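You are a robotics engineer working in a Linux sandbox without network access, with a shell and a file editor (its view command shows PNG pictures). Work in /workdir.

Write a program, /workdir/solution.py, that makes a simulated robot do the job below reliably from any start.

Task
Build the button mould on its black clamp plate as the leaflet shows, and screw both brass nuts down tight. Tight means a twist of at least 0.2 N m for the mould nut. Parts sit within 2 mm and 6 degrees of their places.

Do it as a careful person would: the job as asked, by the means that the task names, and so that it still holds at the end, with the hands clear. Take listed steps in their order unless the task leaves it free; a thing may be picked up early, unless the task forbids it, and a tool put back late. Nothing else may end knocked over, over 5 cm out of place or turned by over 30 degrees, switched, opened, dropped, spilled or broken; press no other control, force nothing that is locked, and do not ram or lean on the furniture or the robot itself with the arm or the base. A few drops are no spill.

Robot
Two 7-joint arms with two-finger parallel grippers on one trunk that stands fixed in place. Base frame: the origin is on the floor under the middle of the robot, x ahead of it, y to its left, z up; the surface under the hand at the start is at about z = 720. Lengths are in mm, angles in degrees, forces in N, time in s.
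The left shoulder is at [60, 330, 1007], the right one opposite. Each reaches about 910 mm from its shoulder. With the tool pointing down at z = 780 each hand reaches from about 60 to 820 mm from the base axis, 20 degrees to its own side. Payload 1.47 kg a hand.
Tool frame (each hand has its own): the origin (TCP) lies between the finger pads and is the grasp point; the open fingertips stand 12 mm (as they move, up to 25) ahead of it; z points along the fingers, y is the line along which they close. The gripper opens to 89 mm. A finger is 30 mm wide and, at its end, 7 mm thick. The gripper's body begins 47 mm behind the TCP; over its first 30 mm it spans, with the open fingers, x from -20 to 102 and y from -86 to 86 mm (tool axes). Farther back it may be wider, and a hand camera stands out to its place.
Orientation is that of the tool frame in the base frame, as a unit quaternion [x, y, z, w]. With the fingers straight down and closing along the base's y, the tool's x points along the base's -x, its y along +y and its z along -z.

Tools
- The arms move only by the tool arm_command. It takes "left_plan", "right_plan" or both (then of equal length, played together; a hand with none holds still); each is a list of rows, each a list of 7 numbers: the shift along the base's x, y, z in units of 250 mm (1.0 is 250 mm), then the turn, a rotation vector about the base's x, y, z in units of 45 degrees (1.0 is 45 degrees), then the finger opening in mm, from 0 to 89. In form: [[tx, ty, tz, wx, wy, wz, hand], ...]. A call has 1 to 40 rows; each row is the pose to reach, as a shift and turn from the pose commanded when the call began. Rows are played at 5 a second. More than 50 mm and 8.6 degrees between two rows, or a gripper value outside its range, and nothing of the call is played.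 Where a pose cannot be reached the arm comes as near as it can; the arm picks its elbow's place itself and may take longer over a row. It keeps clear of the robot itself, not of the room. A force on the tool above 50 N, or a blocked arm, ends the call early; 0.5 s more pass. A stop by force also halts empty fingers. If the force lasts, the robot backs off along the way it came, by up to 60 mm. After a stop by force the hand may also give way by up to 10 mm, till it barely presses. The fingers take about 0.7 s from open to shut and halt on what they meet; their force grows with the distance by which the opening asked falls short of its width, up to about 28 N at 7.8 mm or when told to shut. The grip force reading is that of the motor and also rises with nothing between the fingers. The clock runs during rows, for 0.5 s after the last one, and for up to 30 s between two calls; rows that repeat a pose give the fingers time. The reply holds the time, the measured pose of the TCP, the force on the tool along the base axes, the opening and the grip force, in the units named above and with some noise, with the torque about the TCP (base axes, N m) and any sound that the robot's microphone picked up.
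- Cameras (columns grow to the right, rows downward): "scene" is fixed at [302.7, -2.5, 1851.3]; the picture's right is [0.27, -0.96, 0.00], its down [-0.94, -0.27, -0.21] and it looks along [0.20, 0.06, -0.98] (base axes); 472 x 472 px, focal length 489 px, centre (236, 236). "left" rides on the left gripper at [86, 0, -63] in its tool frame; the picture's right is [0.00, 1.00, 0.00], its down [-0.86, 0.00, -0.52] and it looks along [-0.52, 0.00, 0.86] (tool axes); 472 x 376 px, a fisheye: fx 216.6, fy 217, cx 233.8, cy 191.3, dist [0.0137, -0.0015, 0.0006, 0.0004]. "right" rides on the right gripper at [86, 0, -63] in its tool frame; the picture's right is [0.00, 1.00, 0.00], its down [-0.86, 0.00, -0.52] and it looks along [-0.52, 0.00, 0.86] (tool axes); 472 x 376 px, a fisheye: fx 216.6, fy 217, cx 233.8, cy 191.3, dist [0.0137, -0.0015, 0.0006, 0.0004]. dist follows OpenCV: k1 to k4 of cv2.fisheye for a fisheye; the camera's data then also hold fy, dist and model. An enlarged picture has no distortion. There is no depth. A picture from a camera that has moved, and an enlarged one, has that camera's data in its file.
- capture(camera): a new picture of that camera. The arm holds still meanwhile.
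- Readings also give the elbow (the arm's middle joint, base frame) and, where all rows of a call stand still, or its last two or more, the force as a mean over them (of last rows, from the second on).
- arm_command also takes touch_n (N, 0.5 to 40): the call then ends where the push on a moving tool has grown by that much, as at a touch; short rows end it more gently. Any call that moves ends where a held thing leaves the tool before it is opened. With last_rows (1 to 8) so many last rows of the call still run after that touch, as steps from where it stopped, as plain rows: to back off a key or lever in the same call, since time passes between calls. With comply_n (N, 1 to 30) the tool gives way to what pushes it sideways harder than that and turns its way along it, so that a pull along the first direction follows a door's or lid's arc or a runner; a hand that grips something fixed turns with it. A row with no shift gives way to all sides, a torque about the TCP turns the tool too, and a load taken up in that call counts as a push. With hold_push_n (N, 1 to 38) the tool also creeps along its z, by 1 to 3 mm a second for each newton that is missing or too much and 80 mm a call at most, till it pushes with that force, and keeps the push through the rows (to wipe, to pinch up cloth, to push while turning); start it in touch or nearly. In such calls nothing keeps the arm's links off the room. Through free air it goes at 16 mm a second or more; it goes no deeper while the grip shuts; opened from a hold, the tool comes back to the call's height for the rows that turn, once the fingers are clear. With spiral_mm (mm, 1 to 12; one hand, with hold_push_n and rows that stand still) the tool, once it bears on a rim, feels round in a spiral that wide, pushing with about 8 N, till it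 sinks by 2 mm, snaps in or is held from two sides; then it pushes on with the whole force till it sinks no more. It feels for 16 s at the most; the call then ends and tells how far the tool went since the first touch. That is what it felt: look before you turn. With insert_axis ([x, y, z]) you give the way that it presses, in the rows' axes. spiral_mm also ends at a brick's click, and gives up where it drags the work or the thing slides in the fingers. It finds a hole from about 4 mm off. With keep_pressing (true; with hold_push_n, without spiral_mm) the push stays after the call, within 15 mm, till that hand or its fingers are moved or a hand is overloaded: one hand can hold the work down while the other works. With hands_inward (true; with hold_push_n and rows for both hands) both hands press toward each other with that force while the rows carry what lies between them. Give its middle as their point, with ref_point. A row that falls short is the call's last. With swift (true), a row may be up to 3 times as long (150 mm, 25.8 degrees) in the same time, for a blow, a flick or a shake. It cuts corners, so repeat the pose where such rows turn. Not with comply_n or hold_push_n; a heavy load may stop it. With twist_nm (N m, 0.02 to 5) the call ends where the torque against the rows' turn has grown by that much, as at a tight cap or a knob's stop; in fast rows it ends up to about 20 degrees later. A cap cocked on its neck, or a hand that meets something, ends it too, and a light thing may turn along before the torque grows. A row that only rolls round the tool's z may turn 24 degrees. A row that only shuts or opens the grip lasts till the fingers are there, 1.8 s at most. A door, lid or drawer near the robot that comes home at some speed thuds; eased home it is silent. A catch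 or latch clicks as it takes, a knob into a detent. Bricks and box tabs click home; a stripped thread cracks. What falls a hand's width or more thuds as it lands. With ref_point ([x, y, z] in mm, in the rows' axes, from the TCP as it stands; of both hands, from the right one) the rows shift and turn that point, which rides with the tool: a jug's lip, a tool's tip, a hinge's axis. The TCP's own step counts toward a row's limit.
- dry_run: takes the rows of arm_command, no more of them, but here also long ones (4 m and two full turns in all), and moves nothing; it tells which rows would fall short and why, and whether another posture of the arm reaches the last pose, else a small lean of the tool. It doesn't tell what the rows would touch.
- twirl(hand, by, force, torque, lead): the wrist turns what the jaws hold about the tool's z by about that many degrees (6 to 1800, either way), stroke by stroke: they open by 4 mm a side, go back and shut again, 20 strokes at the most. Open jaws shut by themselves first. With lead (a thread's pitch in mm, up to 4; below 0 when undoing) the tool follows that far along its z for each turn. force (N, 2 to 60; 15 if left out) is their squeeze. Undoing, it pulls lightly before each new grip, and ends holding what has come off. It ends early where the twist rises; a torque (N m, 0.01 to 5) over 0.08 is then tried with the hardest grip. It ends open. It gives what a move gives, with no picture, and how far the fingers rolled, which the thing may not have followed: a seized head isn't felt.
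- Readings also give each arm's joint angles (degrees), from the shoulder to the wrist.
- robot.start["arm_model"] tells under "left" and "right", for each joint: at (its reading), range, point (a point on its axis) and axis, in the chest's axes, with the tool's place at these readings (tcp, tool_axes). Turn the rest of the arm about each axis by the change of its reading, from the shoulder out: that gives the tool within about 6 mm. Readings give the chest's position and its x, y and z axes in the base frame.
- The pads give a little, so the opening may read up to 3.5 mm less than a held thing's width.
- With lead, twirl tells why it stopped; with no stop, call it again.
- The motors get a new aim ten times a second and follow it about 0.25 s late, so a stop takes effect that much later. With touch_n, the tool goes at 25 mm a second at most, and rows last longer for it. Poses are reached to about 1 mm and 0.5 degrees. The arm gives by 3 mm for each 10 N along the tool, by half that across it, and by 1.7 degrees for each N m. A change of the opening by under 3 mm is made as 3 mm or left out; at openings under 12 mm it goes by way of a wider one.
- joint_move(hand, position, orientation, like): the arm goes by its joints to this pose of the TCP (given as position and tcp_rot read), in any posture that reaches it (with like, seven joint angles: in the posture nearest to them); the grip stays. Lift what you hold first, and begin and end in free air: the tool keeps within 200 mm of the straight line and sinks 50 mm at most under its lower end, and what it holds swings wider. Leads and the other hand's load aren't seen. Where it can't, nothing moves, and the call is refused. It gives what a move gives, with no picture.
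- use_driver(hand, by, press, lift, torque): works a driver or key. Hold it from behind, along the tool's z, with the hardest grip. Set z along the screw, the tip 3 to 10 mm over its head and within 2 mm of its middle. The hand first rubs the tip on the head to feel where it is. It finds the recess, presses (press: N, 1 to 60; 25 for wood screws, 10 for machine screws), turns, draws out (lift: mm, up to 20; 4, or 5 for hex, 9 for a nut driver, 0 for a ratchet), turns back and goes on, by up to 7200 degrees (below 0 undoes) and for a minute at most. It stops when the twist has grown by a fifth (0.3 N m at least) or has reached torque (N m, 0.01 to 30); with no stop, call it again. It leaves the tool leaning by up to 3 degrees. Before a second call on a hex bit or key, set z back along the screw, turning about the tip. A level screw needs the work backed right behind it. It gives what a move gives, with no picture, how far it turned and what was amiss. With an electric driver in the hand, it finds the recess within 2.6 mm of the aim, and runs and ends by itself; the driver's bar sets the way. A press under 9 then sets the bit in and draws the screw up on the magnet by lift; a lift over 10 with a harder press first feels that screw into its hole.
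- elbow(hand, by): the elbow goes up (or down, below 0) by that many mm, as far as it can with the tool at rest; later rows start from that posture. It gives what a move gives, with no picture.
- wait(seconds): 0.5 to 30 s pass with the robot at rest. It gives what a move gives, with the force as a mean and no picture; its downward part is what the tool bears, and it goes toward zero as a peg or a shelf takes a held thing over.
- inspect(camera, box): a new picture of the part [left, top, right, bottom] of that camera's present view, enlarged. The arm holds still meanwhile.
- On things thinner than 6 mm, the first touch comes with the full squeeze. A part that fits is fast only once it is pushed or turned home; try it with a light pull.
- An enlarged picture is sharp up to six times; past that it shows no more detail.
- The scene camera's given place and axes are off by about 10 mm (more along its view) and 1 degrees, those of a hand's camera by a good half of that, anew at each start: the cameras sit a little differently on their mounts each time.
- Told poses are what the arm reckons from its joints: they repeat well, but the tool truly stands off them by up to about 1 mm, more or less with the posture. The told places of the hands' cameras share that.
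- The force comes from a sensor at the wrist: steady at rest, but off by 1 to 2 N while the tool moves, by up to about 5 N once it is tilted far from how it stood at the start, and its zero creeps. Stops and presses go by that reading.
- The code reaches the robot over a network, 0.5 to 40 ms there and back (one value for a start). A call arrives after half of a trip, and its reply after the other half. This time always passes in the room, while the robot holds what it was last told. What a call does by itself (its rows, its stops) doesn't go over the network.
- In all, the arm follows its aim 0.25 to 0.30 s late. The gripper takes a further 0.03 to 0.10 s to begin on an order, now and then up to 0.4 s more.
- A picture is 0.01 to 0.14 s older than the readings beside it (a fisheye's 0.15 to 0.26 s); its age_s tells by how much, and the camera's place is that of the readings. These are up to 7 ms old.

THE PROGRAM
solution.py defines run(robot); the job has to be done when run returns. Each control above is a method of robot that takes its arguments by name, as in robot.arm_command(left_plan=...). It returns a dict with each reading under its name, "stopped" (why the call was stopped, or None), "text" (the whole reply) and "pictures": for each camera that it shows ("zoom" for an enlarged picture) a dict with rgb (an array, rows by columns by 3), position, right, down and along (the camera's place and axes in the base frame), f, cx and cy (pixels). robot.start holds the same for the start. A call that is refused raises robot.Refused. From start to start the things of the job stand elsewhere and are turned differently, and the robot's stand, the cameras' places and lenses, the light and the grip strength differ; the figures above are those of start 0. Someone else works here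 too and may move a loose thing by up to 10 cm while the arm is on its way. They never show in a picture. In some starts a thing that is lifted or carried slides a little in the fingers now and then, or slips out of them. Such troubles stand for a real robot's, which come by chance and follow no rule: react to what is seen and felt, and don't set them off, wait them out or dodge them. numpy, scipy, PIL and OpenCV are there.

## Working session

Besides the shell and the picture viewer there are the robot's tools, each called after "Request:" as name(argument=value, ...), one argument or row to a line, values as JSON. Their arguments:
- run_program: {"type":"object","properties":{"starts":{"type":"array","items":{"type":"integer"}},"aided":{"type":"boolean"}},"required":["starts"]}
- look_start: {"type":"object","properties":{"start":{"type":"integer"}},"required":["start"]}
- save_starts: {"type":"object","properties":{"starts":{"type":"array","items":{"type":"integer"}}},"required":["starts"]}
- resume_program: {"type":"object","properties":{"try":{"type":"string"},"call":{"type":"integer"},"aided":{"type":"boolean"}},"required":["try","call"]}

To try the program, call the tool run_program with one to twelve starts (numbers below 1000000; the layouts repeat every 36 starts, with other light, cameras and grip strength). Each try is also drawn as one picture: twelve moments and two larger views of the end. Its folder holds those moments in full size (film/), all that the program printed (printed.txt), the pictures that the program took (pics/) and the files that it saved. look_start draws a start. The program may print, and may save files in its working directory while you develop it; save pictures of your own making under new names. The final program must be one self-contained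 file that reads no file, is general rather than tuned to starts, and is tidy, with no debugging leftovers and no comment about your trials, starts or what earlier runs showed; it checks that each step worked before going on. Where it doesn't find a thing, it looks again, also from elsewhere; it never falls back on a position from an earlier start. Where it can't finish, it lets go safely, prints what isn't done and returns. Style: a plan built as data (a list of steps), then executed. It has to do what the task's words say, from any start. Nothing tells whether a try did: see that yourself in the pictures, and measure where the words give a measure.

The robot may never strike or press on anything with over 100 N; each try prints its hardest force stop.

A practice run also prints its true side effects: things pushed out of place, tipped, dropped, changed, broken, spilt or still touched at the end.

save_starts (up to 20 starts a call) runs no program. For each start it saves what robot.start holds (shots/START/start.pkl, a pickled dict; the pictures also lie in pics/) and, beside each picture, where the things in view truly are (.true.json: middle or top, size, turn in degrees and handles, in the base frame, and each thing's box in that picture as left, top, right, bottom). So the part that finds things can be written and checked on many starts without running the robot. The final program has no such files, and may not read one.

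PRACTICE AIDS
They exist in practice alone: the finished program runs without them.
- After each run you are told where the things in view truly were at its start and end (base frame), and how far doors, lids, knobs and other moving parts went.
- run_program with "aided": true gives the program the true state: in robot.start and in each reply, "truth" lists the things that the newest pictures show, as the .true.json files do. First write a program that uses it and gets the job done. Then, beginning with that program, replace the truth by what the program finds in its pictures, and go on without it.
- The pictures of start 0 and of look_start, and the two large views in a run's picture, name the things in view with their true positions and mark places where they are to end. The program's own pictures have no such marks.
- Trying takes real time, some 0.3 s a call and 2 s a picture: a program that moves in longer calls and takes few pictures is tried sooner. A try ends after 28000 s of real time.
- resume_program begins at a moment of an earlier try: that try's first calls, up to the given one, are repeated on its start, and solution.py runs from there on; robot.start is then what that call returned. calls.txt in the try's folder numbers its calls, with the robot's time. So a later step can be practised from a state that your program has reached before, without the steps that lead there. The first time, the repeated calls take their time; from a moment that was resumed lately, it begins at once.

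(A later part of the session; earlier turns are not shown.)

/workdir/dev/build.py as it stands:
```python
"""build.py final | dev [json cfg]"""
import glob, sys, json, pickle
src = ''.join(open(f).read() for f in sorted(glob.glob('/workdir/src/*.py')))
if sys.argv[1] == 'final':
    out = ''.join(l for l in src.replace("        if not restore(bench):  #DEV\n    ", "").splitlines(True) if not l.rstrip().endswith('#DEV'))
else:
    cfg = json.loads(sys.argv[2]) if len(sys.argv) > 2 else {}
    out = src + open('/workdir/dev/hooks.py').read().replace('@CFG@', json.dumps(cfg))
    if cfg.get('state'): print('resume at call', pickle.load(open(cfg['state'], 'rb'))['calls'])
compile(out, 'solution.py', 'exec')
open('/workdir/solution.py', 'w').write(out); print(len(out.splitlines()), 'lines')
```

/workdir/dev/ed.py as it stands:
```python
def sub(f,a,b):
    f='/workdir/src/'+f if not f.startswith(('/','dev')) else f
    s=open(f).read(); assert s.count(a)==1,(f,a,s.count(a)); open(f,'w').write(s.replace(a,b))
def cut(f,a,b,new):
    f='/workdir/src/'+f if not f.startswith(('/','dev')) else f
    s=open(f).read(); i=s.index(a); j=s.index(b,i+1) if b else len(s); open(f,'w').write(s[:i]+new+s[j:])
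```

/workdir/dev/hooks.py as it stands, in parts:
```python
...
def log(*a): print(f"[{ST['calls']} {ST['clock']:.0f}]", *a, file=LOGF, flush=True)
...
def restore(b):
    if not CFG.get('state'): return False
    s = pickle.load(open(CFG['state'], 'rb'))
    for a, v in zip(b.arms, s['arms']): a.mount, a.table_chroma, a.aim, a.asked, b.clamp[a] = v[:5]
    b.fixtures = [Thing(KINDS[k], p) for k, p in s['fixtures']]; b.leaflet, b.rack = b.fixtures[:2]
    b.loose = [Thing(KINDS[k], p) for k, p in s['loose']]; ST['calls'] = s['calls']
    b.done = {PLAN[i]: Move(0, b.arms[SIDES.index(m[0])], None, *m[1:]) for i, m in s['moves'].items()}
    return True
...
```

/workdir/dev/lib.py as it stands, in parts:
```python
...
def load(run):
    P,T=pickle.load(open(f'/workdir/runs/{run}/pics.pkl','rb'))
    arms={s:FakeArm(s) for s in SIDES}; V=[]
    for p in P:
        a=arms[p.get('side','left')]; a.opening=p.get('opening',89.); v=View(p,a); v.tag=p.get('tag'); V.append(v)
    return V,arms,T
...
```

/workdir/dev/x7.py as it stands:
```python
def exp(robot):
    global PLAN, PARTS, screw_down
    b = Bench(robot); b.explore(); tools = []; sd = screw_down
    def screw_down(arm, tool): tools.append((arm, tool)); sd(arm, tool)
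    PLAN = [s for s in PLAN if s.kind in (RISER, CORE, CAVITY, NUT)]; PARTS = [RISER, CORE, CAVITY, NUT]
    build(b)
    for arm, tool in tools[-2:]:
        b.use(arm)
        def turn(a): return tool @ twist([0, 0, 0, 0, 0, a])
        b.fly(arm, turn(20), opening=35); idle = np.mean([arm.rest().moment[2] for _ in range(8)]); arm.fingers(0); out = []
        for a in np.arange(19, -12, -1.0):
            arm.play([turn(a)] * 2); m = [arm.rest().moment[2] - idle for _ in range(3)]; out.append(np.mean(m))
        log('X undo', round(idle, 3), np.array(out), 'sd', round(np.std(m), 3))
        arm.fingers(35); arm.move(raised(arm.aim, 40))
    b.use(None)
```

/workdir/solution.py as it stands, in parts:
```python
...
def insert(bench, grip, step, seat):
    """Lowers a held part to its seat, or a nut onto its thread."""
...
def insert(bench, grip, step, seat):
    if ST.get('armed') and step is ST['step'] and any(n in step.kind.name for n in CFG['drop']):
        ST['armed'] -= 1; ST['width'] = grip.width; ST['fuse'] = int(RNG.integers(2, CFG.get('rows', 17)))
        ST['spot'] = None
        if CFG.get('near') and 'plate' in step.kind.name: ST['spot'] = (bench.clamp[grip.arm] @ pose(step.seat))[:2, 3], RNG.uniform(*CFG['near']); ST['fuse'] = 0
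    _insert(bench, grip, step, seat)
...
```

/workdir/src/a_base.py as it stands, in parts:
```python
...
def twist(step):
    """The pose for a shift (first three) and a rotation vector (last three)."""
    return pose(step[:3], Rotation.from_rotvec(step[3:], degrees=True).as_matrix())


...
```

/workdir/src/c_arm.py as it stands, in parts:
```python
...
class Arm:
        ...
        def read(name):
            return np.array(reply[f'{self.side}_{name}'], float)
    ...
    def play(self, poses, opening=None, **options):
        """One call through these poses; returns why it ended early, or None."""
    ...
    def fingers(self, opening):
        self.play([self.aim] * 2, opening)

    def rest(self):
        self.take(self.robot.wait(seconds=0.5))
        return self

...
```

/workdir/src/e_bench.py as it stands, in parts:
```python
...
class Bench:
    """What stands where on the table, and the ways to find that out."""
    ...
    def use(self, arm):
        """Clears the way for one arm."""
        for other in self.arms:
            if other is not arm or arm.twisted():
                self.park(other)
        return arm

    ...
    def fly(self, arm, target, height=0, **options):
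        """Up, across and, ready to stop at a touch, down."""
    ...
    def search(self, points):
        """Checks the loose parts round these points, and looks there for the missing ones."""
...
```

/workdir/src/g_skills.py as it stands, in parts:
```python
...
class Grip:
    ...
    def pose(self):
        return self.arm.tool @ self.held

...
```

Request:
run_program(
  starts=[47,38],
  aided=true,
)

```text
start 47: the program ran to its end; ended at 1117 s after 588 calls; force stops 0; side effects: none; picture: runs/039_start47/film.png
truly, at the start (base frame, mm): ejector plate middle [412.0, -11.0, 725.0], turned 137.0 degrees; retainer plate middle [412.0, 155.0, 725.0], turned 175.0 degrees; core plate middle [698.0, 278.0, 729.0], turned 68.0 degrees; cavity plate middle [410.0, -269.0, 731.0], turned -100.0 degrees; riser block middle [685.0, 104.0, 738.0], turned -31.0 degrees; ejector pin middle [735.0, -18.0, 754.0], turned -90.0 degrees; return spring middle [502.0, 91.0, 728.0], turned 167.0 degrees; core insert middle [566.0, -346.0, 730.0], turned 78.0 degrees; guide pillar middle [523.0, -424.0, 738.0], turned 19.0 degrees; riser block middle [487.0, 269.0, 738.0], turned -23.0 degrees; ejector pin middle [735.0, -66.0, 754.0], turned -90.0 degrees; return spring middle [512.0, -174.0, 728.0], turned -63.0 degrees; core insert middle [508.0, -297.0, 730.0], turned -29.0 degrees; guide pillar middle [702.0, -364.0, 738.0], turned -38.0 degrees; sprue bush middle [655.0, -267.0, 737.0], turned 114.0 degrees; locating ring middle [791.0, -326.0, 725.0], turned -164.0 degrees
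truly, at the end (base frame, mm): ejector plate middle [412.0, -11.0, 725.0], turned 137.0 degrees; retainer plate middle [412.0, 155.0, 725.0], turned 175.0 degrees; core plate middle [610.0, -100.0, 779.0], turned -90.0 degrees; cavity plate middle [610.0, -100.0, 799.0], turned -90.0 degrees; riser block middle [610.0, -37.0, 752.0], turned -90.0 degrees; ejector pin middle [735.0, -18.0, 754.0], turned -90.0 degrees; return spring middle [502.0, 91.0, 728.0], turned 167.0 degrees; core insert middle [566.0, -346.0, 730.0], turned 78.0 degrees; guide pillar middle [523.0, -424.0, 738.0], turned 19.0 degrees; riser block middle [610.0, -163.0, 752.0], turned -90.0 degrees; ejector pin middle [735.0, -66.0, 754.0], turned -90.0 degrees; return spring middle [512.0, -174.0, 728.0], turned -63.0 degrees; core insert middle [508.0, -297.0, 730.0], turned -29.0 degrees; guide pillar middle [702.0, -364.0, 738.0], turned -38.0 degrees; sprue bush middle [655.0, -267.0, 737.0], turned 114.0 degrees; locating ring middle [791.0, -326.0, 725.0], turned -164.0 degrees
Trouble with the core plate: the core plate has moved.

start 38: the program ran to its end; ended at 1031 s after 579 calls; force stops 0; side effects: none; picture: runs/039_start38/film.png
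truly, at the start (base frame, mm): ejector plate middle [341.0, 48.0, 725.0], turned 178.0 degrees; retainer plate middle [524.0, 405.0, 725.0], turned 15.0 degrees; core plate middle [629.0, 237.0, 729.0], turned -91.0 degrees; cavity plate middle [609.0, -319.0, 731.0], turned -11.0 degrees; riser block middle [768.0, 174.0, 738.0], turned 164.0 degrees; ejector pin middle [735.0, 82.0, 754.0], turned -90.0 degrees; return spring middle [685.0, -186.0, 728.0], turned 30.0 degrees; core insert middle [427.0, -146.0, 730.0], turned -15.0 degrees; guide pillar middle [511.0, 261.0, 738.0], turned -36.0 degrees; riser block middle [708.0, 321.0, 738.0], turned -88.0 degrees; ejector pin middle [735.0, 34.0, 754.0], turned -90.0 degrees; return spring middle [559.0, 343.0, 728.0], turned -100.0 degrees; core insert middle [756.0, -193.0, 730.0], turned -155.0 degrees; guide pillar middle [571.0, 186.0, 738.0], turned -45.0 degrees; sprue bush middle [530.0, -113.0, 737.0], turned -11.0 degrees; locating ring middle [608.0, -193.0, 725.0], turned -73.0 degrees
truly, at the end (base frame, mm): ejector plate middle [341.0, 48.0, 725.0], turned 178.0 degrees; retainer plate middle [524.0, 405.0, 725.0], turned 15.0 degrees; core plate middle [610.0, 0.0, 779.0], turned -90.0 degrees; cavity plate middle [610.0, 1.0, 799.0], turned 90.0 degrees; riser block middle [610.0, 63.0, 752.0], turned 90.0 degrees; ejector pin middle [735.0, 82.0, 754.0], turned -90.0 degrees; return spring middle [685.0, -186.0, 728.0], turned 30.0 degrees; core insert middle [427.0, -146.0, 730.0], turned -15.0 degrees; guide pillar middle [511.0, 261.0, 738.0], turned -36.0 degrees; riser block middle [610.0, -63.0, 752.0], turned -90.0 degrees; ejector pin middle [735.0, 34.0, 754.0], turned -90.0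 degrees; return spring middle [559.0, 343.0, 728.0], turned -100.0 degrees; core insert middle [756.0, -193.0, 730.0], turned -155.0 degrees; guide pillar middle [571.0, 186.0, 738.0], turned -45.0 degrees; sprue bush middle [530.0, -113.0, 737.0], turned -11.0 degrees; locating ring middle [608.0, -193.0, 725.0], turned -73.0 degrees
```

```bash
cd /workdir && grep -h -A1 -E "tighten|X undo" runs/039_start*/log.txt | grep -v -E "check|^--|stopped" | cut -c1-330
```

```text
[214 490]   tighten 0.0 [0.   0.08 0.08 0.18 0.18 0.22 0.21 0.2  0.17 0.15 0.07 0.14 0.08 0.04 0.13 0.23 0.26 0.18 0.17 0.12 0.15 0.12 0.01 0.07]
[244 533]   tighten 0.01 [ 0.    0.1   0.04  0.02  0.2   0.21  0.3   0.21  0.15  0.14  0.11  0.1   0.04  0.03  0.09  0.18  0.26  0.18  0.2   0.16  0.16  0.12  0.07 -0.03]
[298 745]   tighten 0.007 [ 0.    0.08  0.14  0.18  0.12  0.08  0.05  0.04  0.12  0.18  0.11  0.22  0.25  0.17  0.24  0.16  0.06  0.14  0.15  0.12  0.05 -0.02  0.15  0.23]
[439 887] X undo 0.01 [-0.04  0.02  0.02  0.02  0.03  0.05  0.03 -0.01 -0.05 -0.02 -0.05 -0.07 -0.07 -0.07 -0.06 -0.06 -0.05 -0.12 -0.05 -0.06 -0.07 -0.05 -0.04 -0.04 -0.05 -0.06 -0.05 -0.06 -0.04 -0.04 -0.03] sd 0.008
[576 1025] X undo 0.02 [-0.06 -0.12 -0.04 -0.02 -0.09 -0.05  0.   -0.02 -0.03 -0.06 -0.01 -0.02 -0.    0.02  0.03  0.03  0.05 -0.01 -0.01 -0.03 -0.09 -0.08 -0.08 -0.11 -0.04 -0.07 -0.06 -0.06 -0.06 -0.06 -0.07] sd 0.016
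[579 1031] end real 1050 cpu 63
[250 598]   tighten -0.02 [ 0.   -0.04  0.08  0.07  0.13  0.09  0.13  0.13  0.19  0.23  0.27  0.19  0.26  0.16  0.12  0.1   0.02  0.03 -0.01  0.07  0.18  0.18  0.25  0.2 ]
[305 819]   tighten 0.027 [ 0.    0.09  0.14  0.18  0.12  0.08  0.07  0.04  0.03  0.09  0.14  0.17  0.25  0.19  0.26  0.13  0.03  0.11  0.08  0.08  0.05 -0.01  0.07  0.22]
[447 967] X undo -0.015 [-0.12 -0.14 -0.07 -0.11 -0.09 -0.09 -0.08 -0.08 -0.07 -0.07 -0.06 -0.06 -0.03 -0.05 -0.03 -0.06 -0.05 -0.04 -0.02 -0.04 -0.02 -0.02 -0.02 -0.02 -0.02 -0.01 -0.01 -0.01 -0.03 -0.02 -0.03] sd 0.0
[585 1112] X undo 0.03 [-0.09 -0.09 -0.03 -0.05 -0.03 -0.04 -0.05 -0.   -0.01 -0.04  0.02  0.03 -0.01 -0.01  0.04  0.06  0.09  0.05  0.02 -0.01 -0.02 -0.06 -0.05 -0.06 -0.05 -0.05 -0.04 -0.08 -0.11 -0.05 -0.03] sd 0.024
[588 1117] end real 1122 cpu 85
```

```bash
cd /workdir && grep -h "X  static\|X stroke\|X twirl" runs/023_start2/log.txt | head -22 | cut -c1-150; python - <<'EOF'
import pickle
s = pickle.load(open('/workdir/runs/039_start47/start.pkl','rb'))
print([ (x['name']) for x in s['truth']])
print([x for x in s['truth'] if 'nut' in x['name'] or 'clamp' in x['name']])
EOF
sed -n '/^301 /,/^302 /p' runs/039_start47/raw.txt | cut -c1-200 | head -30
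```

```text
[221 506] X  static 3 0.07 [0.12 0.08 0.07 0.06 0.04 0.05] 26.0 []
[228 512] X  static 6 0.073 [0.11 0.08 0.07 0.07 0.05 0.06] 26.0 []
[235 519] X  static 9 0.062 [0.09 0.07 0.06 0.05 0.05 0.05] 26.0 []
[242 525] X  static 12 0.075 [0.16 0.06 0.09 0.05 0.03 0.06] 26.0 []
[249 531] X  static 15 0.113 [0.17 0.15 0.1  0.09 0.09 0.08] 26.0 []
[256 537] X  static 18 0.075 [0.19 0.08 0.07 0.04 0.04 0.03] 26.0 []
[263 543] X  static 21 0.072 [0.17 0.09 0.06 0.06 0.04 0.01] 26.0 []
[270 550] X  static 24 0.048 [ 0.12  0.04  0.05 -0.    0.08 -0.  ] 26.0 []
[277 556] X  static 27 0.005 [ 0.01  0.03 -0.03  0.04  0.02 -0.04] 25.6 []
[284 562] X  static 30 -0.015 [ 0.03 -0.02 -0.05  0.01 -0.   -0.06] 25.6 []
[291 568] X  static 33 -0.012 [ 0.04 -0.   -0.01 -0.04 -0.02 -0.04] 25.2 []
[298 574] X  static 36 0.075 [0.15 0.07 0.07 0.05 0.04 0.07] 25.2 []
[305 580] X  static 39 0.132 [0.23 0.11 0.14 0.13 0.07 0.11] 25.2 []
[312 586] X  static 42 0.117 [0.21 0.18 0.12 0.08 0.04 0.07] 25.2 []
[318 594] X stroke 2 {'twist_nm': 0.2} True 11.6 []
[323 600] X stroke 2 {'twist_nm': 0.25} True 13.2 []
[328 607] X stroke 2 {'twist_nm': 0.3} True 15.5 []
[333 620] X stroke 2 {'twist_nm': 0.35} False 69.9 []
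[338 627] X stroke 8 {} False 63.8 []
[343 633] X stroke 23 {} False 69.2 []
[348 639] X stroke 23 {} False 68.8 []
[351 648] X twirl {'by': 90, 'force': 60, 'torque': 1.0} 90.0 2 None []
['ejector plate', 'retainer plate', 'core plate', 'cavity plate', 'riser block', 'ejector pin', 'return spring', 'core insert', 'guide pillar', 'riser block', 'ejector pin', 'return spring', 'core insert', 'guide pillar', 'sprue bush', 'locating ring']
[]
301 arm_command clock: 814.8
left_position: [459.9, 460.2, 979.8]
left_tcp_rot: [0.988, 0.157, 0.002, 0.002]
left_force: [0.5, -0.2, -0.3]
left_moment: [0.01, 0.1, -0.03]
left_opening: 34.7
left_gripper_force: 0.0
left_joint angles: [-0.8, -10.3, -16.4, 125.5, -2.9, 64.3, 2.4]
left_elbow: [57.2, 345.0, 1303.9]
right_position: [610.2, -163.1, 838.5]
right_tcp_rot: [0.998, -0.058, -0.007, 0.0]
right_force: [0.2, -0.2, 0.7]
right_moment: [0.01, 0.06, 0.11]
right_opening: 25.5
right_gripper_force: 28.2
right_joint angles: [21.0, 28.7, -4.9, 100.0, 3.3, 52.3, 21.4]
right_elbow: [235.9, -266.9, 1239.2]
right joints allow a turn about the tool's z of: [180.0, -230.0]
chest position: [-0.1, 0.0, 1006.9]
chest axes: [[1.0, 0.0, 0.0], [0.0, 1.0, 0.0], [0.0, 0.0, 1.0]]
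302 arm_command clock: 815.8
```

```bash
cd /workdir && grep -E "twirl|tighten|check|STEP" runs/039_start38/log.txt | cut -c1-110 | tail -22; ls runs/039_start38 | grep state; sed -n 300,306p runs/039_start38/calls.txt
```

```text
[143 242] checkpoint 3 real 262 cpu 57
[143 242] STEP cavity plate (0, 0, 68) right 0.8 [ 609.53 -318.83  720.    -11.33] lean 0 hold [ 0.    0.   27
[166 283]   check 0 [-0.35 -0.32 -1.   -0.3   0.59  0.04] 0.93
[166 283] checkpoint 4 real 303 cpu 59
[166 283] STEP mould nut (63, 0, 90) right 0.0 [ 379.18 -154.55  720.     30.  ] lean 0 hold [ 0.    0.   27.8
[184 371]   twirl 1060.0 7 None [610.2  62.8 842.1] 158.6 38.8
[185 430]   twirl 900.0 6 None [610.1  63.1 840.4] 158.3 39.5
[186 462]     !stopped twirl the twist at the wrist rose to the torque asked for
[186 462]   twirl 182.0 4 the twist at the wrist rose to the torque asked for [610.5  63.1 840. ] 0.8 38.5
[214 490]   tighten 0.0 [0.   0.08 0.08 0.18 0.18 0.22 0.21 0.2  0.17 0.15 0.07 0.14 0.08 0.04 0.13 0.23 0.26 
[216 503]     !stopped twirl the twist at the wrist rose to the torque asked for
[216 503]   twirl 1.0 2 the twist at the wrist rose to the torque asked for [610.   63.3 837.6] 41.9 38.5
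[244 533]   tighten 0.01 [ 0.    0.1   0.04  0.02  0.2   0.21  0.3   0.21  0.15  0.14  0.11  0.1   0.04  0.03 
[250 539]   check 0 [-0.    0.23 -0.22  0.36 -0.01  0.  ] 1.0
[250 539] checkpoint 5 real 542 cpu 61
[250 539] STEP mould nut (-63, 0, 90) right 0.0 [498.36  57.49 720.    45.  ] lean 0 hold [ 0.    0.   27.82] 
[268 626]   twirl 1080.0 7 None [610.  -62.9 842.3] 165.8 39.2
[269 685]   twirl 900.0 6 None [610.1 -63.2 839.7] 166.5 39.5
[270 717]     !stopped twirl the twist at the wrist rose to the torque asked for
[270 717]   twirl 183.0 4 the twist at the wrist rose to the torque asked for [609.8 -63.2 839. ] 8.4 38.5
[298 745]   tighten 0.007 [ 0.    0.08  0.14  0.18  0.12  0.08  0.05  0.04  0.12  0.18  0.11  0.22  0.25  0.17
[304 751]   check 0 [-0.04  0.1  -0.01 -0.02  0.06  0.  ] 1.0
state_00.pkl
state_01.pkl
state_02.pkl
state_03.pkl
state_04.pkl
state_05.pkl
300 746.9 s arm_command
301 748.8 s arm_command
302 748.8 s inspect
303 751.1 s arm_command
304 751.1 s inspect
305 753.3 s arm_command
306 755.8 s arm_command
```

```bash
cd /workdir && cat > dev/x8.py <<'EOF'
def exp(robot):
    import re
    b = Bench(robot); restore(b); ST['calls'] = 304
    for a in b.arms: a.aim, a.asked = a.tool, a.opening
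    raw = open('/workdir/runs/039_start38/raw.txt').read(); arm = b.arms[1]; tools = []
    for n in (187, 271):
        t = raw[raw.index(f'\n{n} arm_command'):]
        p, q = (json.loads(re.search(k + r': (\[.*?\])', t).group(1)) for k in ('right_position', 'right_tcp_rot'))
        tools.append(pose(p, Rotation.from_quat(q).as_matrix()) @ twist([0, 0, 0, 0, 0, 35]))
    def stroke(tool, way, tag):
        b.fly(arm, tool @ twist([0, 0, 0, 0, 0, -35 * way]), opening=35)
        idle = np.mean([arm.rest().moment[2] for _ in range(5)]); arm.fingers(0); out = []
        for a in np.arange(-32, 36, 3):
            arm.play([tool @ twist([0, 0, 0, 0, 0, a * way])] * 2); out.append((arm.moment[2] - idle, arm.opening))
        arm.fingers(35); log('X', tag, np.array(out)[:, 0]); log('X   opening', np.array(out)[:, 1])
    stroke(tools[0], 1, 'first on'); stroke(tools[0], -1, 'first off'); stroke(tools[0], 1, 'first on again')
    stroke(tools[1], -1, 'second off'); stroke(tools[1], 1, 'second on again')
    b.use(None)
EOF
python dev/build.py dev '{"state":"/workdir/runs/039_start38/state_05.pkl","exp":"/workdir/dev/x8.py"}'
```

```text
resume at call 250
2055 lines
```

Request:
resume_program(
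  try="039_start38",
  call=304,
  aided=true,
)

```text
start 38: the program ran to its end; ended at 915 s after 155 calls; force stops 0; side effects: none; picture: runs/040_start38/film.png
truly, at the start (base frame, mm): ejector plate middle [341.0, 48.0, 725.0], turned 178.0 degrees; retainer plate middle [524.0, 405.0, 725.0], turned 15.0 degrees; core plate middle [629.0, 237.0, 729.0], turned -91.0 degrees; cavity plate middle [609.0, -319.0, 731.0], turned -11.0 degrees; riser block middle [768.0, 174.0, 738.0], turned 164.0 degrees; ejector pin middle [735.0, 82.0, 754.0], turned -90.0 degrees; return spring middle [685.0, -186.0, 728.0], turned 30.0 degrees; core insert middle [427.0, -146.0, 730.0], turned -15.0 degrees; guide pillar middle [511.0, 261.0, 738.0], turned -36.0 degrees; riser block middle [708.0, 321.0, 738.0], turned -88.0 degrees; ejector pin middle [735.0, 34.0, 754.0], turned -90.0 degrees; return spring middle [559.0, 343.0, 728.0], turned -100.0 degrees; core insert middle [756.0, -193.0, 730.0], turned -155.0 degrees; guide pillar middle [571.0, 186.0, 738.0], turned -45.0 degrees; sprue bush middle [530.0, -113.0, 737.0], turned -11.0 degrees; locating ring middle [608.0, -193.0, 725.0], turned -73.0 degrees
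truly, at the end (base frame, mm): ejector plate middle [341.0, 48.0, 725.0], turned 178.0 degrees; retainer plate middle [524.0, 405.0, 725.0], turned 15.0 degrees; core plate middle [610.0, 0.0, 779.0], turned -90.0 degrees; cavity plate middle [610.0, 1.0, 799.0], turned 90.0 degrees; riser block middle [610.0, 63.0, 752.0], turned 90.0 degrees; ejector pin middle [735.0, 82.0, 754.0], turned -90.0 degrees; return spring middle [685.0, -186.0, 728.0], turned 30.0 degrees; core insert middle [427.0, -146.0, 730.0], turned -15.0 degrees; guide pillar middle [511.0, 261.0, 738.0], turned -36.0 degrees; riser block middle [610.0, -63.0, 752.0], turned -90.0 degrees; ejector pin middle [735.0, 34.0, 754.0], turned -90.0 degrees; return spring middle [559.0, 343.0, 728.0], turned -100.0 degrees; core insert middle [756.0, -193.0, 730.0], turned -155.0 degrees; guide pillar middle [571.0, 186.0, 738.0], turned -45.0 degrees; sprue bush middle [530.0, -113.0, 737.0], turned -11.0 degrees; locating ring middle [608.0, -193.0, 725.0], turned -73.0 degrees
```

```bash
cd /workdir && cut -c1-250 runs/040_start38/log.txt
```

```text
[336 787] X first on [0.11 0.07 0.08 0.01 0.15 0.21 0.19 0.19 0.15 0.15 0.16 0.07 0.06 0.02 0.08 0.23 0.23 0.23 0.18 0.11 0.12 0.07 0.03]
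[336 787] X   opening [26.  26.  25.5 25.5 25.2 25.2 25.5 25.5 26.  26.  26.  26.  25.5 25.5 25.2 25.2 25.5 25.5 26.  26.  26.  26.  25.5]
[366 816] X first off [-0.2  -0.17 -0.08 -0.06 -0.11 -0.03  0.02 -0.14 -0.26 -0.28 -0.2  -0.17 -0.14 -0.11 -0.07 -0.07 -0.01  0.   -0.19 -0.2  -0.19 -0.15 -0.14]
[366 816] X   opening [26.  26.  26.  26.  25.5 25.5 25.2 25.2 25.2 25.5 25.5 26.  26.  26.  26.  25.5 25.5 25.2 25.2 25.2 25.2 25.2 25.2]
[396 847] X first on again [0.11 0.14 0.16 0.18 0.27 0.26 0.24 0.21 0.15 0.13 0.1  0.1  0.05 0.05 0.2  0.28 0.15 0.21 0.15 0.05 0.11 0.09 0.03]
[396 847] X   opening [25.2 25.2 25.2 25.2 25.2 25.5 25.5 26.  26.  26.  26.  25.5 25.5 25.2 25.2 25.2 25.5 25.5 26.  26.  26.  26.  25.5]
[428 883] X second off [-0.15 -0.26 -0.15 -0.1  -0.15 -0.13 -0.07 -0.1  -0.05 -0.04 -0.02 -0.01 -0.01 -0.01 -0.01  0.01 -0.01 -0.01 -0.02  0.01 -0.03 -0.02 -0.02]
[428 883] X   opening [25.2 25.2 25.2 25.2 25.2 25.2 25.2 25.2 25.2 25.2 25.2 25.2 25.2 25.2 25.2 25.2 25.2 25.2 25.2 25.2 25.2 25.2 25.2]
[458 912] X second on again [ 0.02  0.01  0.    0.02 -0.01  0.01  0.    0.02 -0.01  0.02  0.01  0.01  0.02  0.05  0.09  0.11  0.09  0.14  0.17  0.14  0.21  0.26  0.29]
[458 912] X   opening [25.2 25.2 25.2 25.2 25.2 25.2 25.2 25.2 25.2 25.2 25.2 25.2 25.2 25.2 25.2 25.2 25.2 25.2 25.2 25.2 25.2 25.2 25.2]
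[459 915] end real 655 cpu 1
```

```bash
cd /workdir && python dev/build.py final && grep -n -E "log\(|show\(|DEV|truth|dump|checkpoint|restore|open\(|dbg" solution.py; awk 'length > 120' solution.py; sed -n '/^def build/,$p' solution.py; cp solution.py /tmp/final_v2.py; cp -r src /tmp/src_bak_0015
```

```text
1877 lines
751:    return -np.diff(np.log(rgb + 6.0), axis=-1)
839:            score += np.log((np.maximum(met, 0) + 0.03) * (inside + 0.02) ** 2 * (1.1 - outside) ** 2)
        self.mishaps = (Trouble, robot.Refused, ValueError, LookupError, cv2.error)    # the last three: useless pictures
def build(bench):
    """Works through the plan, mending what goes wrong on the way."""
    failures, in_order = Counter(), True
    while bench.todo:
        step = bench.todo[0]
        if failures[step] == ATTEMPTS:
            raise Trouble(f'the {step.kind.name} could not be fitted')
        try:
            if in_order:
                carry_out(bench, step, slack=1.3 + failures[step] / 16)
            else:
                recover(bench, step, failures[step])
            in_order = True
        except bench.mishaps as trouble:
            print(f'Trouble with the {step.kind.name}: {trouble}.')
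            failures[step] += 1
            in_order = False


def run(robot):
    bench = Bench(robot)
    try:
        bench.explore()
        build(bench)
    except bench.mishaps as trouble:
        print(f'Giving up: {trouble}.')
    try:
        free_hand(bench)
        bench.use(None)
    except bench.mishaps as trouble:
        print(f'The hands are not parked: {trouble}.')
    for step in bench.todo:
        print(f'Not done: the {step.kind.name} at {step.seat} on the clamp plate.')
    if not bench.todo:
        print('The mould is built and both nuts are tight.')
```

```bash
cd /workdir && python - <<'EOF'
import sys; sys.path.insert(0, 'dev')
from ed import sub
sub('e_bench.py', "cv2.error)    # the last three: useless pictures", "cv2.error)    # a useless picture too")
EOF
python dev/build.py final && awk 'length > 120' solution.py; cp solution.py /tmp/final_v2.py; md5sum solution.py
```

```text
1877 lines
1288b222a0e89388901c6c9985e53be2  solution.py
```

Request:
run_program(
  starts=[18,19,20,21],
)

```text
start 18: the program ran to its end; ended at 1341 s after 643 calls; force stops 0; side effects: none; picture: runs/041_start18/film.png
truly, at the start (base frame, mm): ejector plate middle [448.0, 43.0, 725.0], turned -32.0 degrees; retainer plate middle [550.0, 345.0, 725.0], turned -166.0 degrees; core plate middle [650.0, 196.0, 729.0], turned -16.0 degrees; cavity plate middle [631.0, -399.0, 731.0], turned 100.0 degrees; riser block middle [443.0, 215.0, 738.0], turned -159.0 degrees; ejector pin middle [785.0, 32.0, 754.0], turned -90.0 degrees; return spring middle [717.0, -204.0, 728.0], turned -112.0 degrees; core insert middle [519.0, -241.0, 730.0], turned -95.0 degrees; guide pillar middle [577.0, -107.0, 738.0], turned 135.0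 degrees; riser block middle [757.0, 335.0, 738.0], turned -179.0 degrees; ejector pin middle [785.0, -16.0, 754.0], turned -90.0 degrees; return spring middle [666.0, -232.0, 728.0], turned -59.0 degrees; core insert middle [461.0, -206.0, 730.0], turned -180.0 degrees; guide pillar middle [577.0, -151.0, 738.0], turned 132.0 degrees; sprue bush middle [618.0, -273.0, 737.0], turned -54.0 degrees; locating ring middle [790.0, -288.0, 725.0], turned -160.0 degrees
truly, at the end (base frame, mm): ejector plate middle [660.0, -50.0, 739.0], turned -90.0 degrees; retainer plate middle [660.0, -50.0, 749.0], turned 90.0 degrees; core plate middle [660.0, -49.0, 779.0], turned -90.0 degrees; cavity plate middle [660.0, -49.0, 799.0], turned -90.0 degrees; riser block middle [660.0, 14.0, 752.0], turned -90.0 degrees; core insert middle [661.0, -66.0, 790.0], turned -34.0 degrees; guide pillar middle [676.0, -98.0, 792.0], turned 150.0 degrees; riser block middle [660.0, -113.0, 752.0], turned 90.0 degrees; core insert middle [661.0, -32.0, 790.0], turned -135.0 degrees; guide pillar middle [645.0, 0.0, 792.0], turned 132.0 degrees; sprue bush middle [661.0, -49.0, 805.0], turned -25.0 degrees; locating ring middle [661.0, -49.0, 815.0], turned -130.0 degrees; mould nut middle [660.0, 13.0, 816.0], turned -30.0 degrees; mould nut middle [660.0, -113.0, 816.0], turned -153.0 degrees
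Trouble with the return spring: the return spring has moved.
The mould is built and both nuts are tight.

start 19: the program ran to its end; ended at 1478 s after 716 calls; force stops 0; side effects: none; picture: runs/041_start19/film.png
truly, at the start (base frame, mm): ejector plate middle [405.0, 222.0, 725.0], turned -134.0 degrees; retainer plate middle [524.0, 440.0, 725.0], turned -92.0 degrees; core plate middle [612.0, 388.0, 729.0], turned 81.0 degrees; cavity plate middle [567.0, -231.0, 731.0], turned 109.0 degrees; riser block middle [719.0, 267.0, 738.0], turned 162.0 degrees; ejector pin middle [735.0, 132.0, 754.0], turned -90.0 degrees; return spring middle [610.0, 220.0, 728.0], turned -149.0 degrees; core insert middle [516.0, 158.0, 730.0], turned -35.0 degrees; guide pillar middle [682.0, 0.0, 725.0], turned -104.0 degrees; riser block middle [556.0, 232.0, 738.0], turned -27.0 degrees; ejector pin middle [735.0, 84.0, 754.0], turned -90.0 degrees; return spring middle [479.0, 32.0, 728.0], turned 78.0 degrees; core insert middle [493.0, -71.0, 730.0], turned 89.0 degrees; guide pillar middle [696.0, 33.0, 725.0], turned 126.0 degrees; sprue bush middle [620.0, -108.0, 737.0], turned -156.0 degrees; locating ring middle [673.0, -309.0, 725.0], turned 64.0 degrees
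truly, at the end (base frame, mm): ejector plate middle [610.0, 50.0, 739.0], turned -90.0 degrees; retainer plate middle [610.0, 50.0, 749.0], turned 90.0 degrees; core plate middle [610.0, 51.0, 779.0], turned -90.0 degrees; cavity plate middle [610.0, 51.0, 799.0], turned 90.0 degrees; riser block middle [610.0, 114.0, 752.0], turned 90.0 degrees; core insert middle [611.0, 34.0, 790.0], turned -5.0 degrees; guide pillar middle [626.0, 2.0, 792.0], turned -48.0 degrees; riser block middle [610.0, -13.0, 752.0], turned -90.0 degrees; return spring middle [610.0, 13.0, 762.0], turned 123.0 degrees; core insert middle [610.0, 68.0, 790.0], turned 120.0 degrees; guide pillar middle [594.0, 100.0, 792.0], turned 94.0 degrees; sprue bush middle [610.0, 50.0, 805.0], turned -141.0 degrees; locating ring middle [611.0, 50.0, 815.0], turned 93.0 degrees; mould nut middle [610.0, -13.0, 816.0], turned -87.0 degrees; mould nut middle [610.0, 113.0, 816.0], turned 71.0 degrees
Trouble with the guide pillar: no guide pillar was found.
Trouble with the cavity plate: the right hand did not get there (stopped in row 5 (right hand): the held thing left the tool; the commanded pose is now the measured one).
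The mould is built and both nuts are tight.

start 20: the program ran to its end; ended at 1418 s after 678 calls; force stops 0; side effects: none; picture: runs/041_start20/film.png
truly, at the start (base frame, mm): ejector plate middle [653.0, 372.0, 725.0], turned 18.0 degrees; retainer plate middle [353.0, 187.0, 725.0], turned 113.0 degrees; core plate middle [552.0, 268.0, 729.0], turned 163.0 degrees; cavity plate middle [450.0, -232.0, 731.0], turned -144.0 degrees; riser block middle [686.0, 83.0, 739.0], turned 50.0 degrees; ejector pin middle [735.0, 82.0, 754.0], turned -90.0 degrees; return spring middle [407.0, 107.0, 728.0], turned -160.0 degrees; core insert middle [646.0, -169.0, 730.0], turned -45.0 degrees; guide pillar middle [675.0, -119.0, 738.0], turned -117.0 degrees; riser block middle [653.0, 171.0, 738.0], turned -80.0 degrees; ejector pin middle [735.0, 34.0, 754.0], turned -90.0 degrees; return spring middle [600.0, 130.0, 728.0], turned 3.0 degrees; core insert middle [476.0, -67.0, 730.0], turned -29.0 degrees; guide pillar middle [651.0, -274.0, 738.0], turned 115.0 degrees; sprue bush middle [679.0, -49.0, 737.0], turned -92.0 degrees; locating ring middle [724.0, -267.0, 725.0], turned -77.0 degrees
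truly, at the end (base frame, mm): ejector plate middle [610.0, 0.0, 739.0], turned -90.0 degrees; retainer plate middle [610.0, 0.0, 749.0], turned 90.0 degrees; core plate middle [610.0, 0.0, 779.0], turned 90.0 degrees; cavity plate middle [610.0, 0.0, 799.0], turned -90.0 degrees; riser block middle [610.0, -63.0, 752.0], turned -89.0 degrees; ejector pin middle [610.0, 17.0, 770.0], turned -75.0 degrees; return spring middle [610.0, 38.0, 762.0], turned -114.0 degrees; core insert middle [610.0, -17.0, 790.0], turned 9.0 degrees; guide pillar middle [626.0, -49.0, 792.0], turned -87.0 degrees; riser block middle [610.0, 63.0, 752.0], turned -90.0 degrees; ejector pin middle [610.0, -17.0, 770.0], turned -122.0 degrees; return spring middle [610.0, -38.0, 762.0], turned -147.0 degrees; core insert middle [610.0, 17.0, 790.0], turned 1.0 degrees; guide pillar middle [594.0, 49.0, 792.0], turned 131.0 degrees; sprue bush middle [611.0, 1.0, 805.0], turned -76.0 degrees; locating ring middle [611.0, 1.0, 815.0], turned -47.0 degrees
Trouble with the ejector plate: the left hand did not get there (stopped in row 4 (left hand): the held thing left the tool; the commanded pose is now the measured one).
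Trouble with the core insert: the core insert has moved.
The mould is built and both nuts are tight.

start 21: the program ran to its end; ended at 1251 s after 574 calls; force stops 0; side effects: none; picture: runs/041_start21/film.png
truly, at the start (base frame, mm): ejector plate middle [624.0, 337.0, 725.0], turned 142.0 degrees; retainer plate middle [482.0, 393.0, 725.0], turned 115.0 degrees; core plate middle [521.0, 88.0, 729.0], turned 66.0 degrees; cavity plate middle [523.0, -378.0, 731.0], turned -116.0 degrees; riser block middle [423.0, -75.0, 738.0], turned -4.0 degrees; ejector pin middle [735.0, 32.0, 754.0], turned -90.0 degrees; return spring middle [473.0, -135.0, 728.0], turned -13.0 degrees; core insert middle [535.0, -233.0, 730.0], turned 153.0 degrees; guide pillar middle [516.0, -117.0, 738.0], turned -134.0 degrees; riser block middle [827.0, 146.0, 738.0], turned 10.0 degrees; ejector pin middle [735.0, -16.0, 754.0], turned -90.0 degrees; return spring middle [499.0, 197.0, 728.0], turned -97.0 degrees; core insert middle [361.0, 28.0, 730.0], turned 116.0 degrees; guide pillar middle [580.0, -234.0, 738.0], turned 4.0 degrees; sprue bush middle [607.0, -190.0, 737.0], turned 96.0 degrees; locating ring middle [685.0, -51.0, 725.0], turned 177.0 degrees
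truly, at the end (base frame, mm): ejector plate middle [611.0, -50.0, 739.0], turned 90.0 degrees; retainer plate middle [610.0, -50.0, 749.0], turned 90.0 degrees; core plate middle [610.0, -50.0, 779.0], turned 90.0 degrees; cavity plate middle [610.0, -50.0, 799.0], turned -90.0 degrees; riser block middle [610.0, -113.0, 752.0], turned 90.0 degrees; return spring middle [611.0, -88.0, 762.0], turned 47.0 degrees; core insert middle [611.0, -67.0, 790.0], turned -147.0 degrees; guide pillar middle [626.0, -99.0, 792.0], turned -119.0 degrees; riser block middle [610.0, 13.0, 752.0], turned -90.0 degrees; ejector pin middle [611.0, -67.0, 770.0], turned -120.0 degrees; return spring middle [611.0, -12.0, 762.0], turned -171.0 degrees; core insert middle [611.0, -33.0, 790.0], turned 101.0 degrees; guide pillar middle [595.0, -1.0, 792.0], turned 4.0 degrees; sprue bush middle [611.0, -50.0, 805.0], turned 96.0 degrees; locating ring middle [611.0, -49.0, 815.0], turned -153.0 degrees; mould nut middle [610.0, 13.0, 816.0], turned -119.0 degrees
Trouble with the riser block: the right hand did not get there (stopped in row 4 (right hand): the held thing left the tool; the commanded pose is now the measured one).
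Trouble with the riser block: the riser block has moved.
The mould is built and both nuts are tight.
```

```bash
cd /workdir; ls runs/041_start18/film | tail -5; ls runs/041_start18/pics | wc -l; ls runs/041_start18/pics | tail -4; python -c "
from PIL import Image
print(Image.open('runs/041_start18/film.png').size)"
```

```text
07_531s.png
08_734s.png
09_936s.png
10_1096s.png
11_1341s.png
412
694_zoom.json
694_zoom.png
696_zoom.json
696_zoom.png
(1280, 1000)
```

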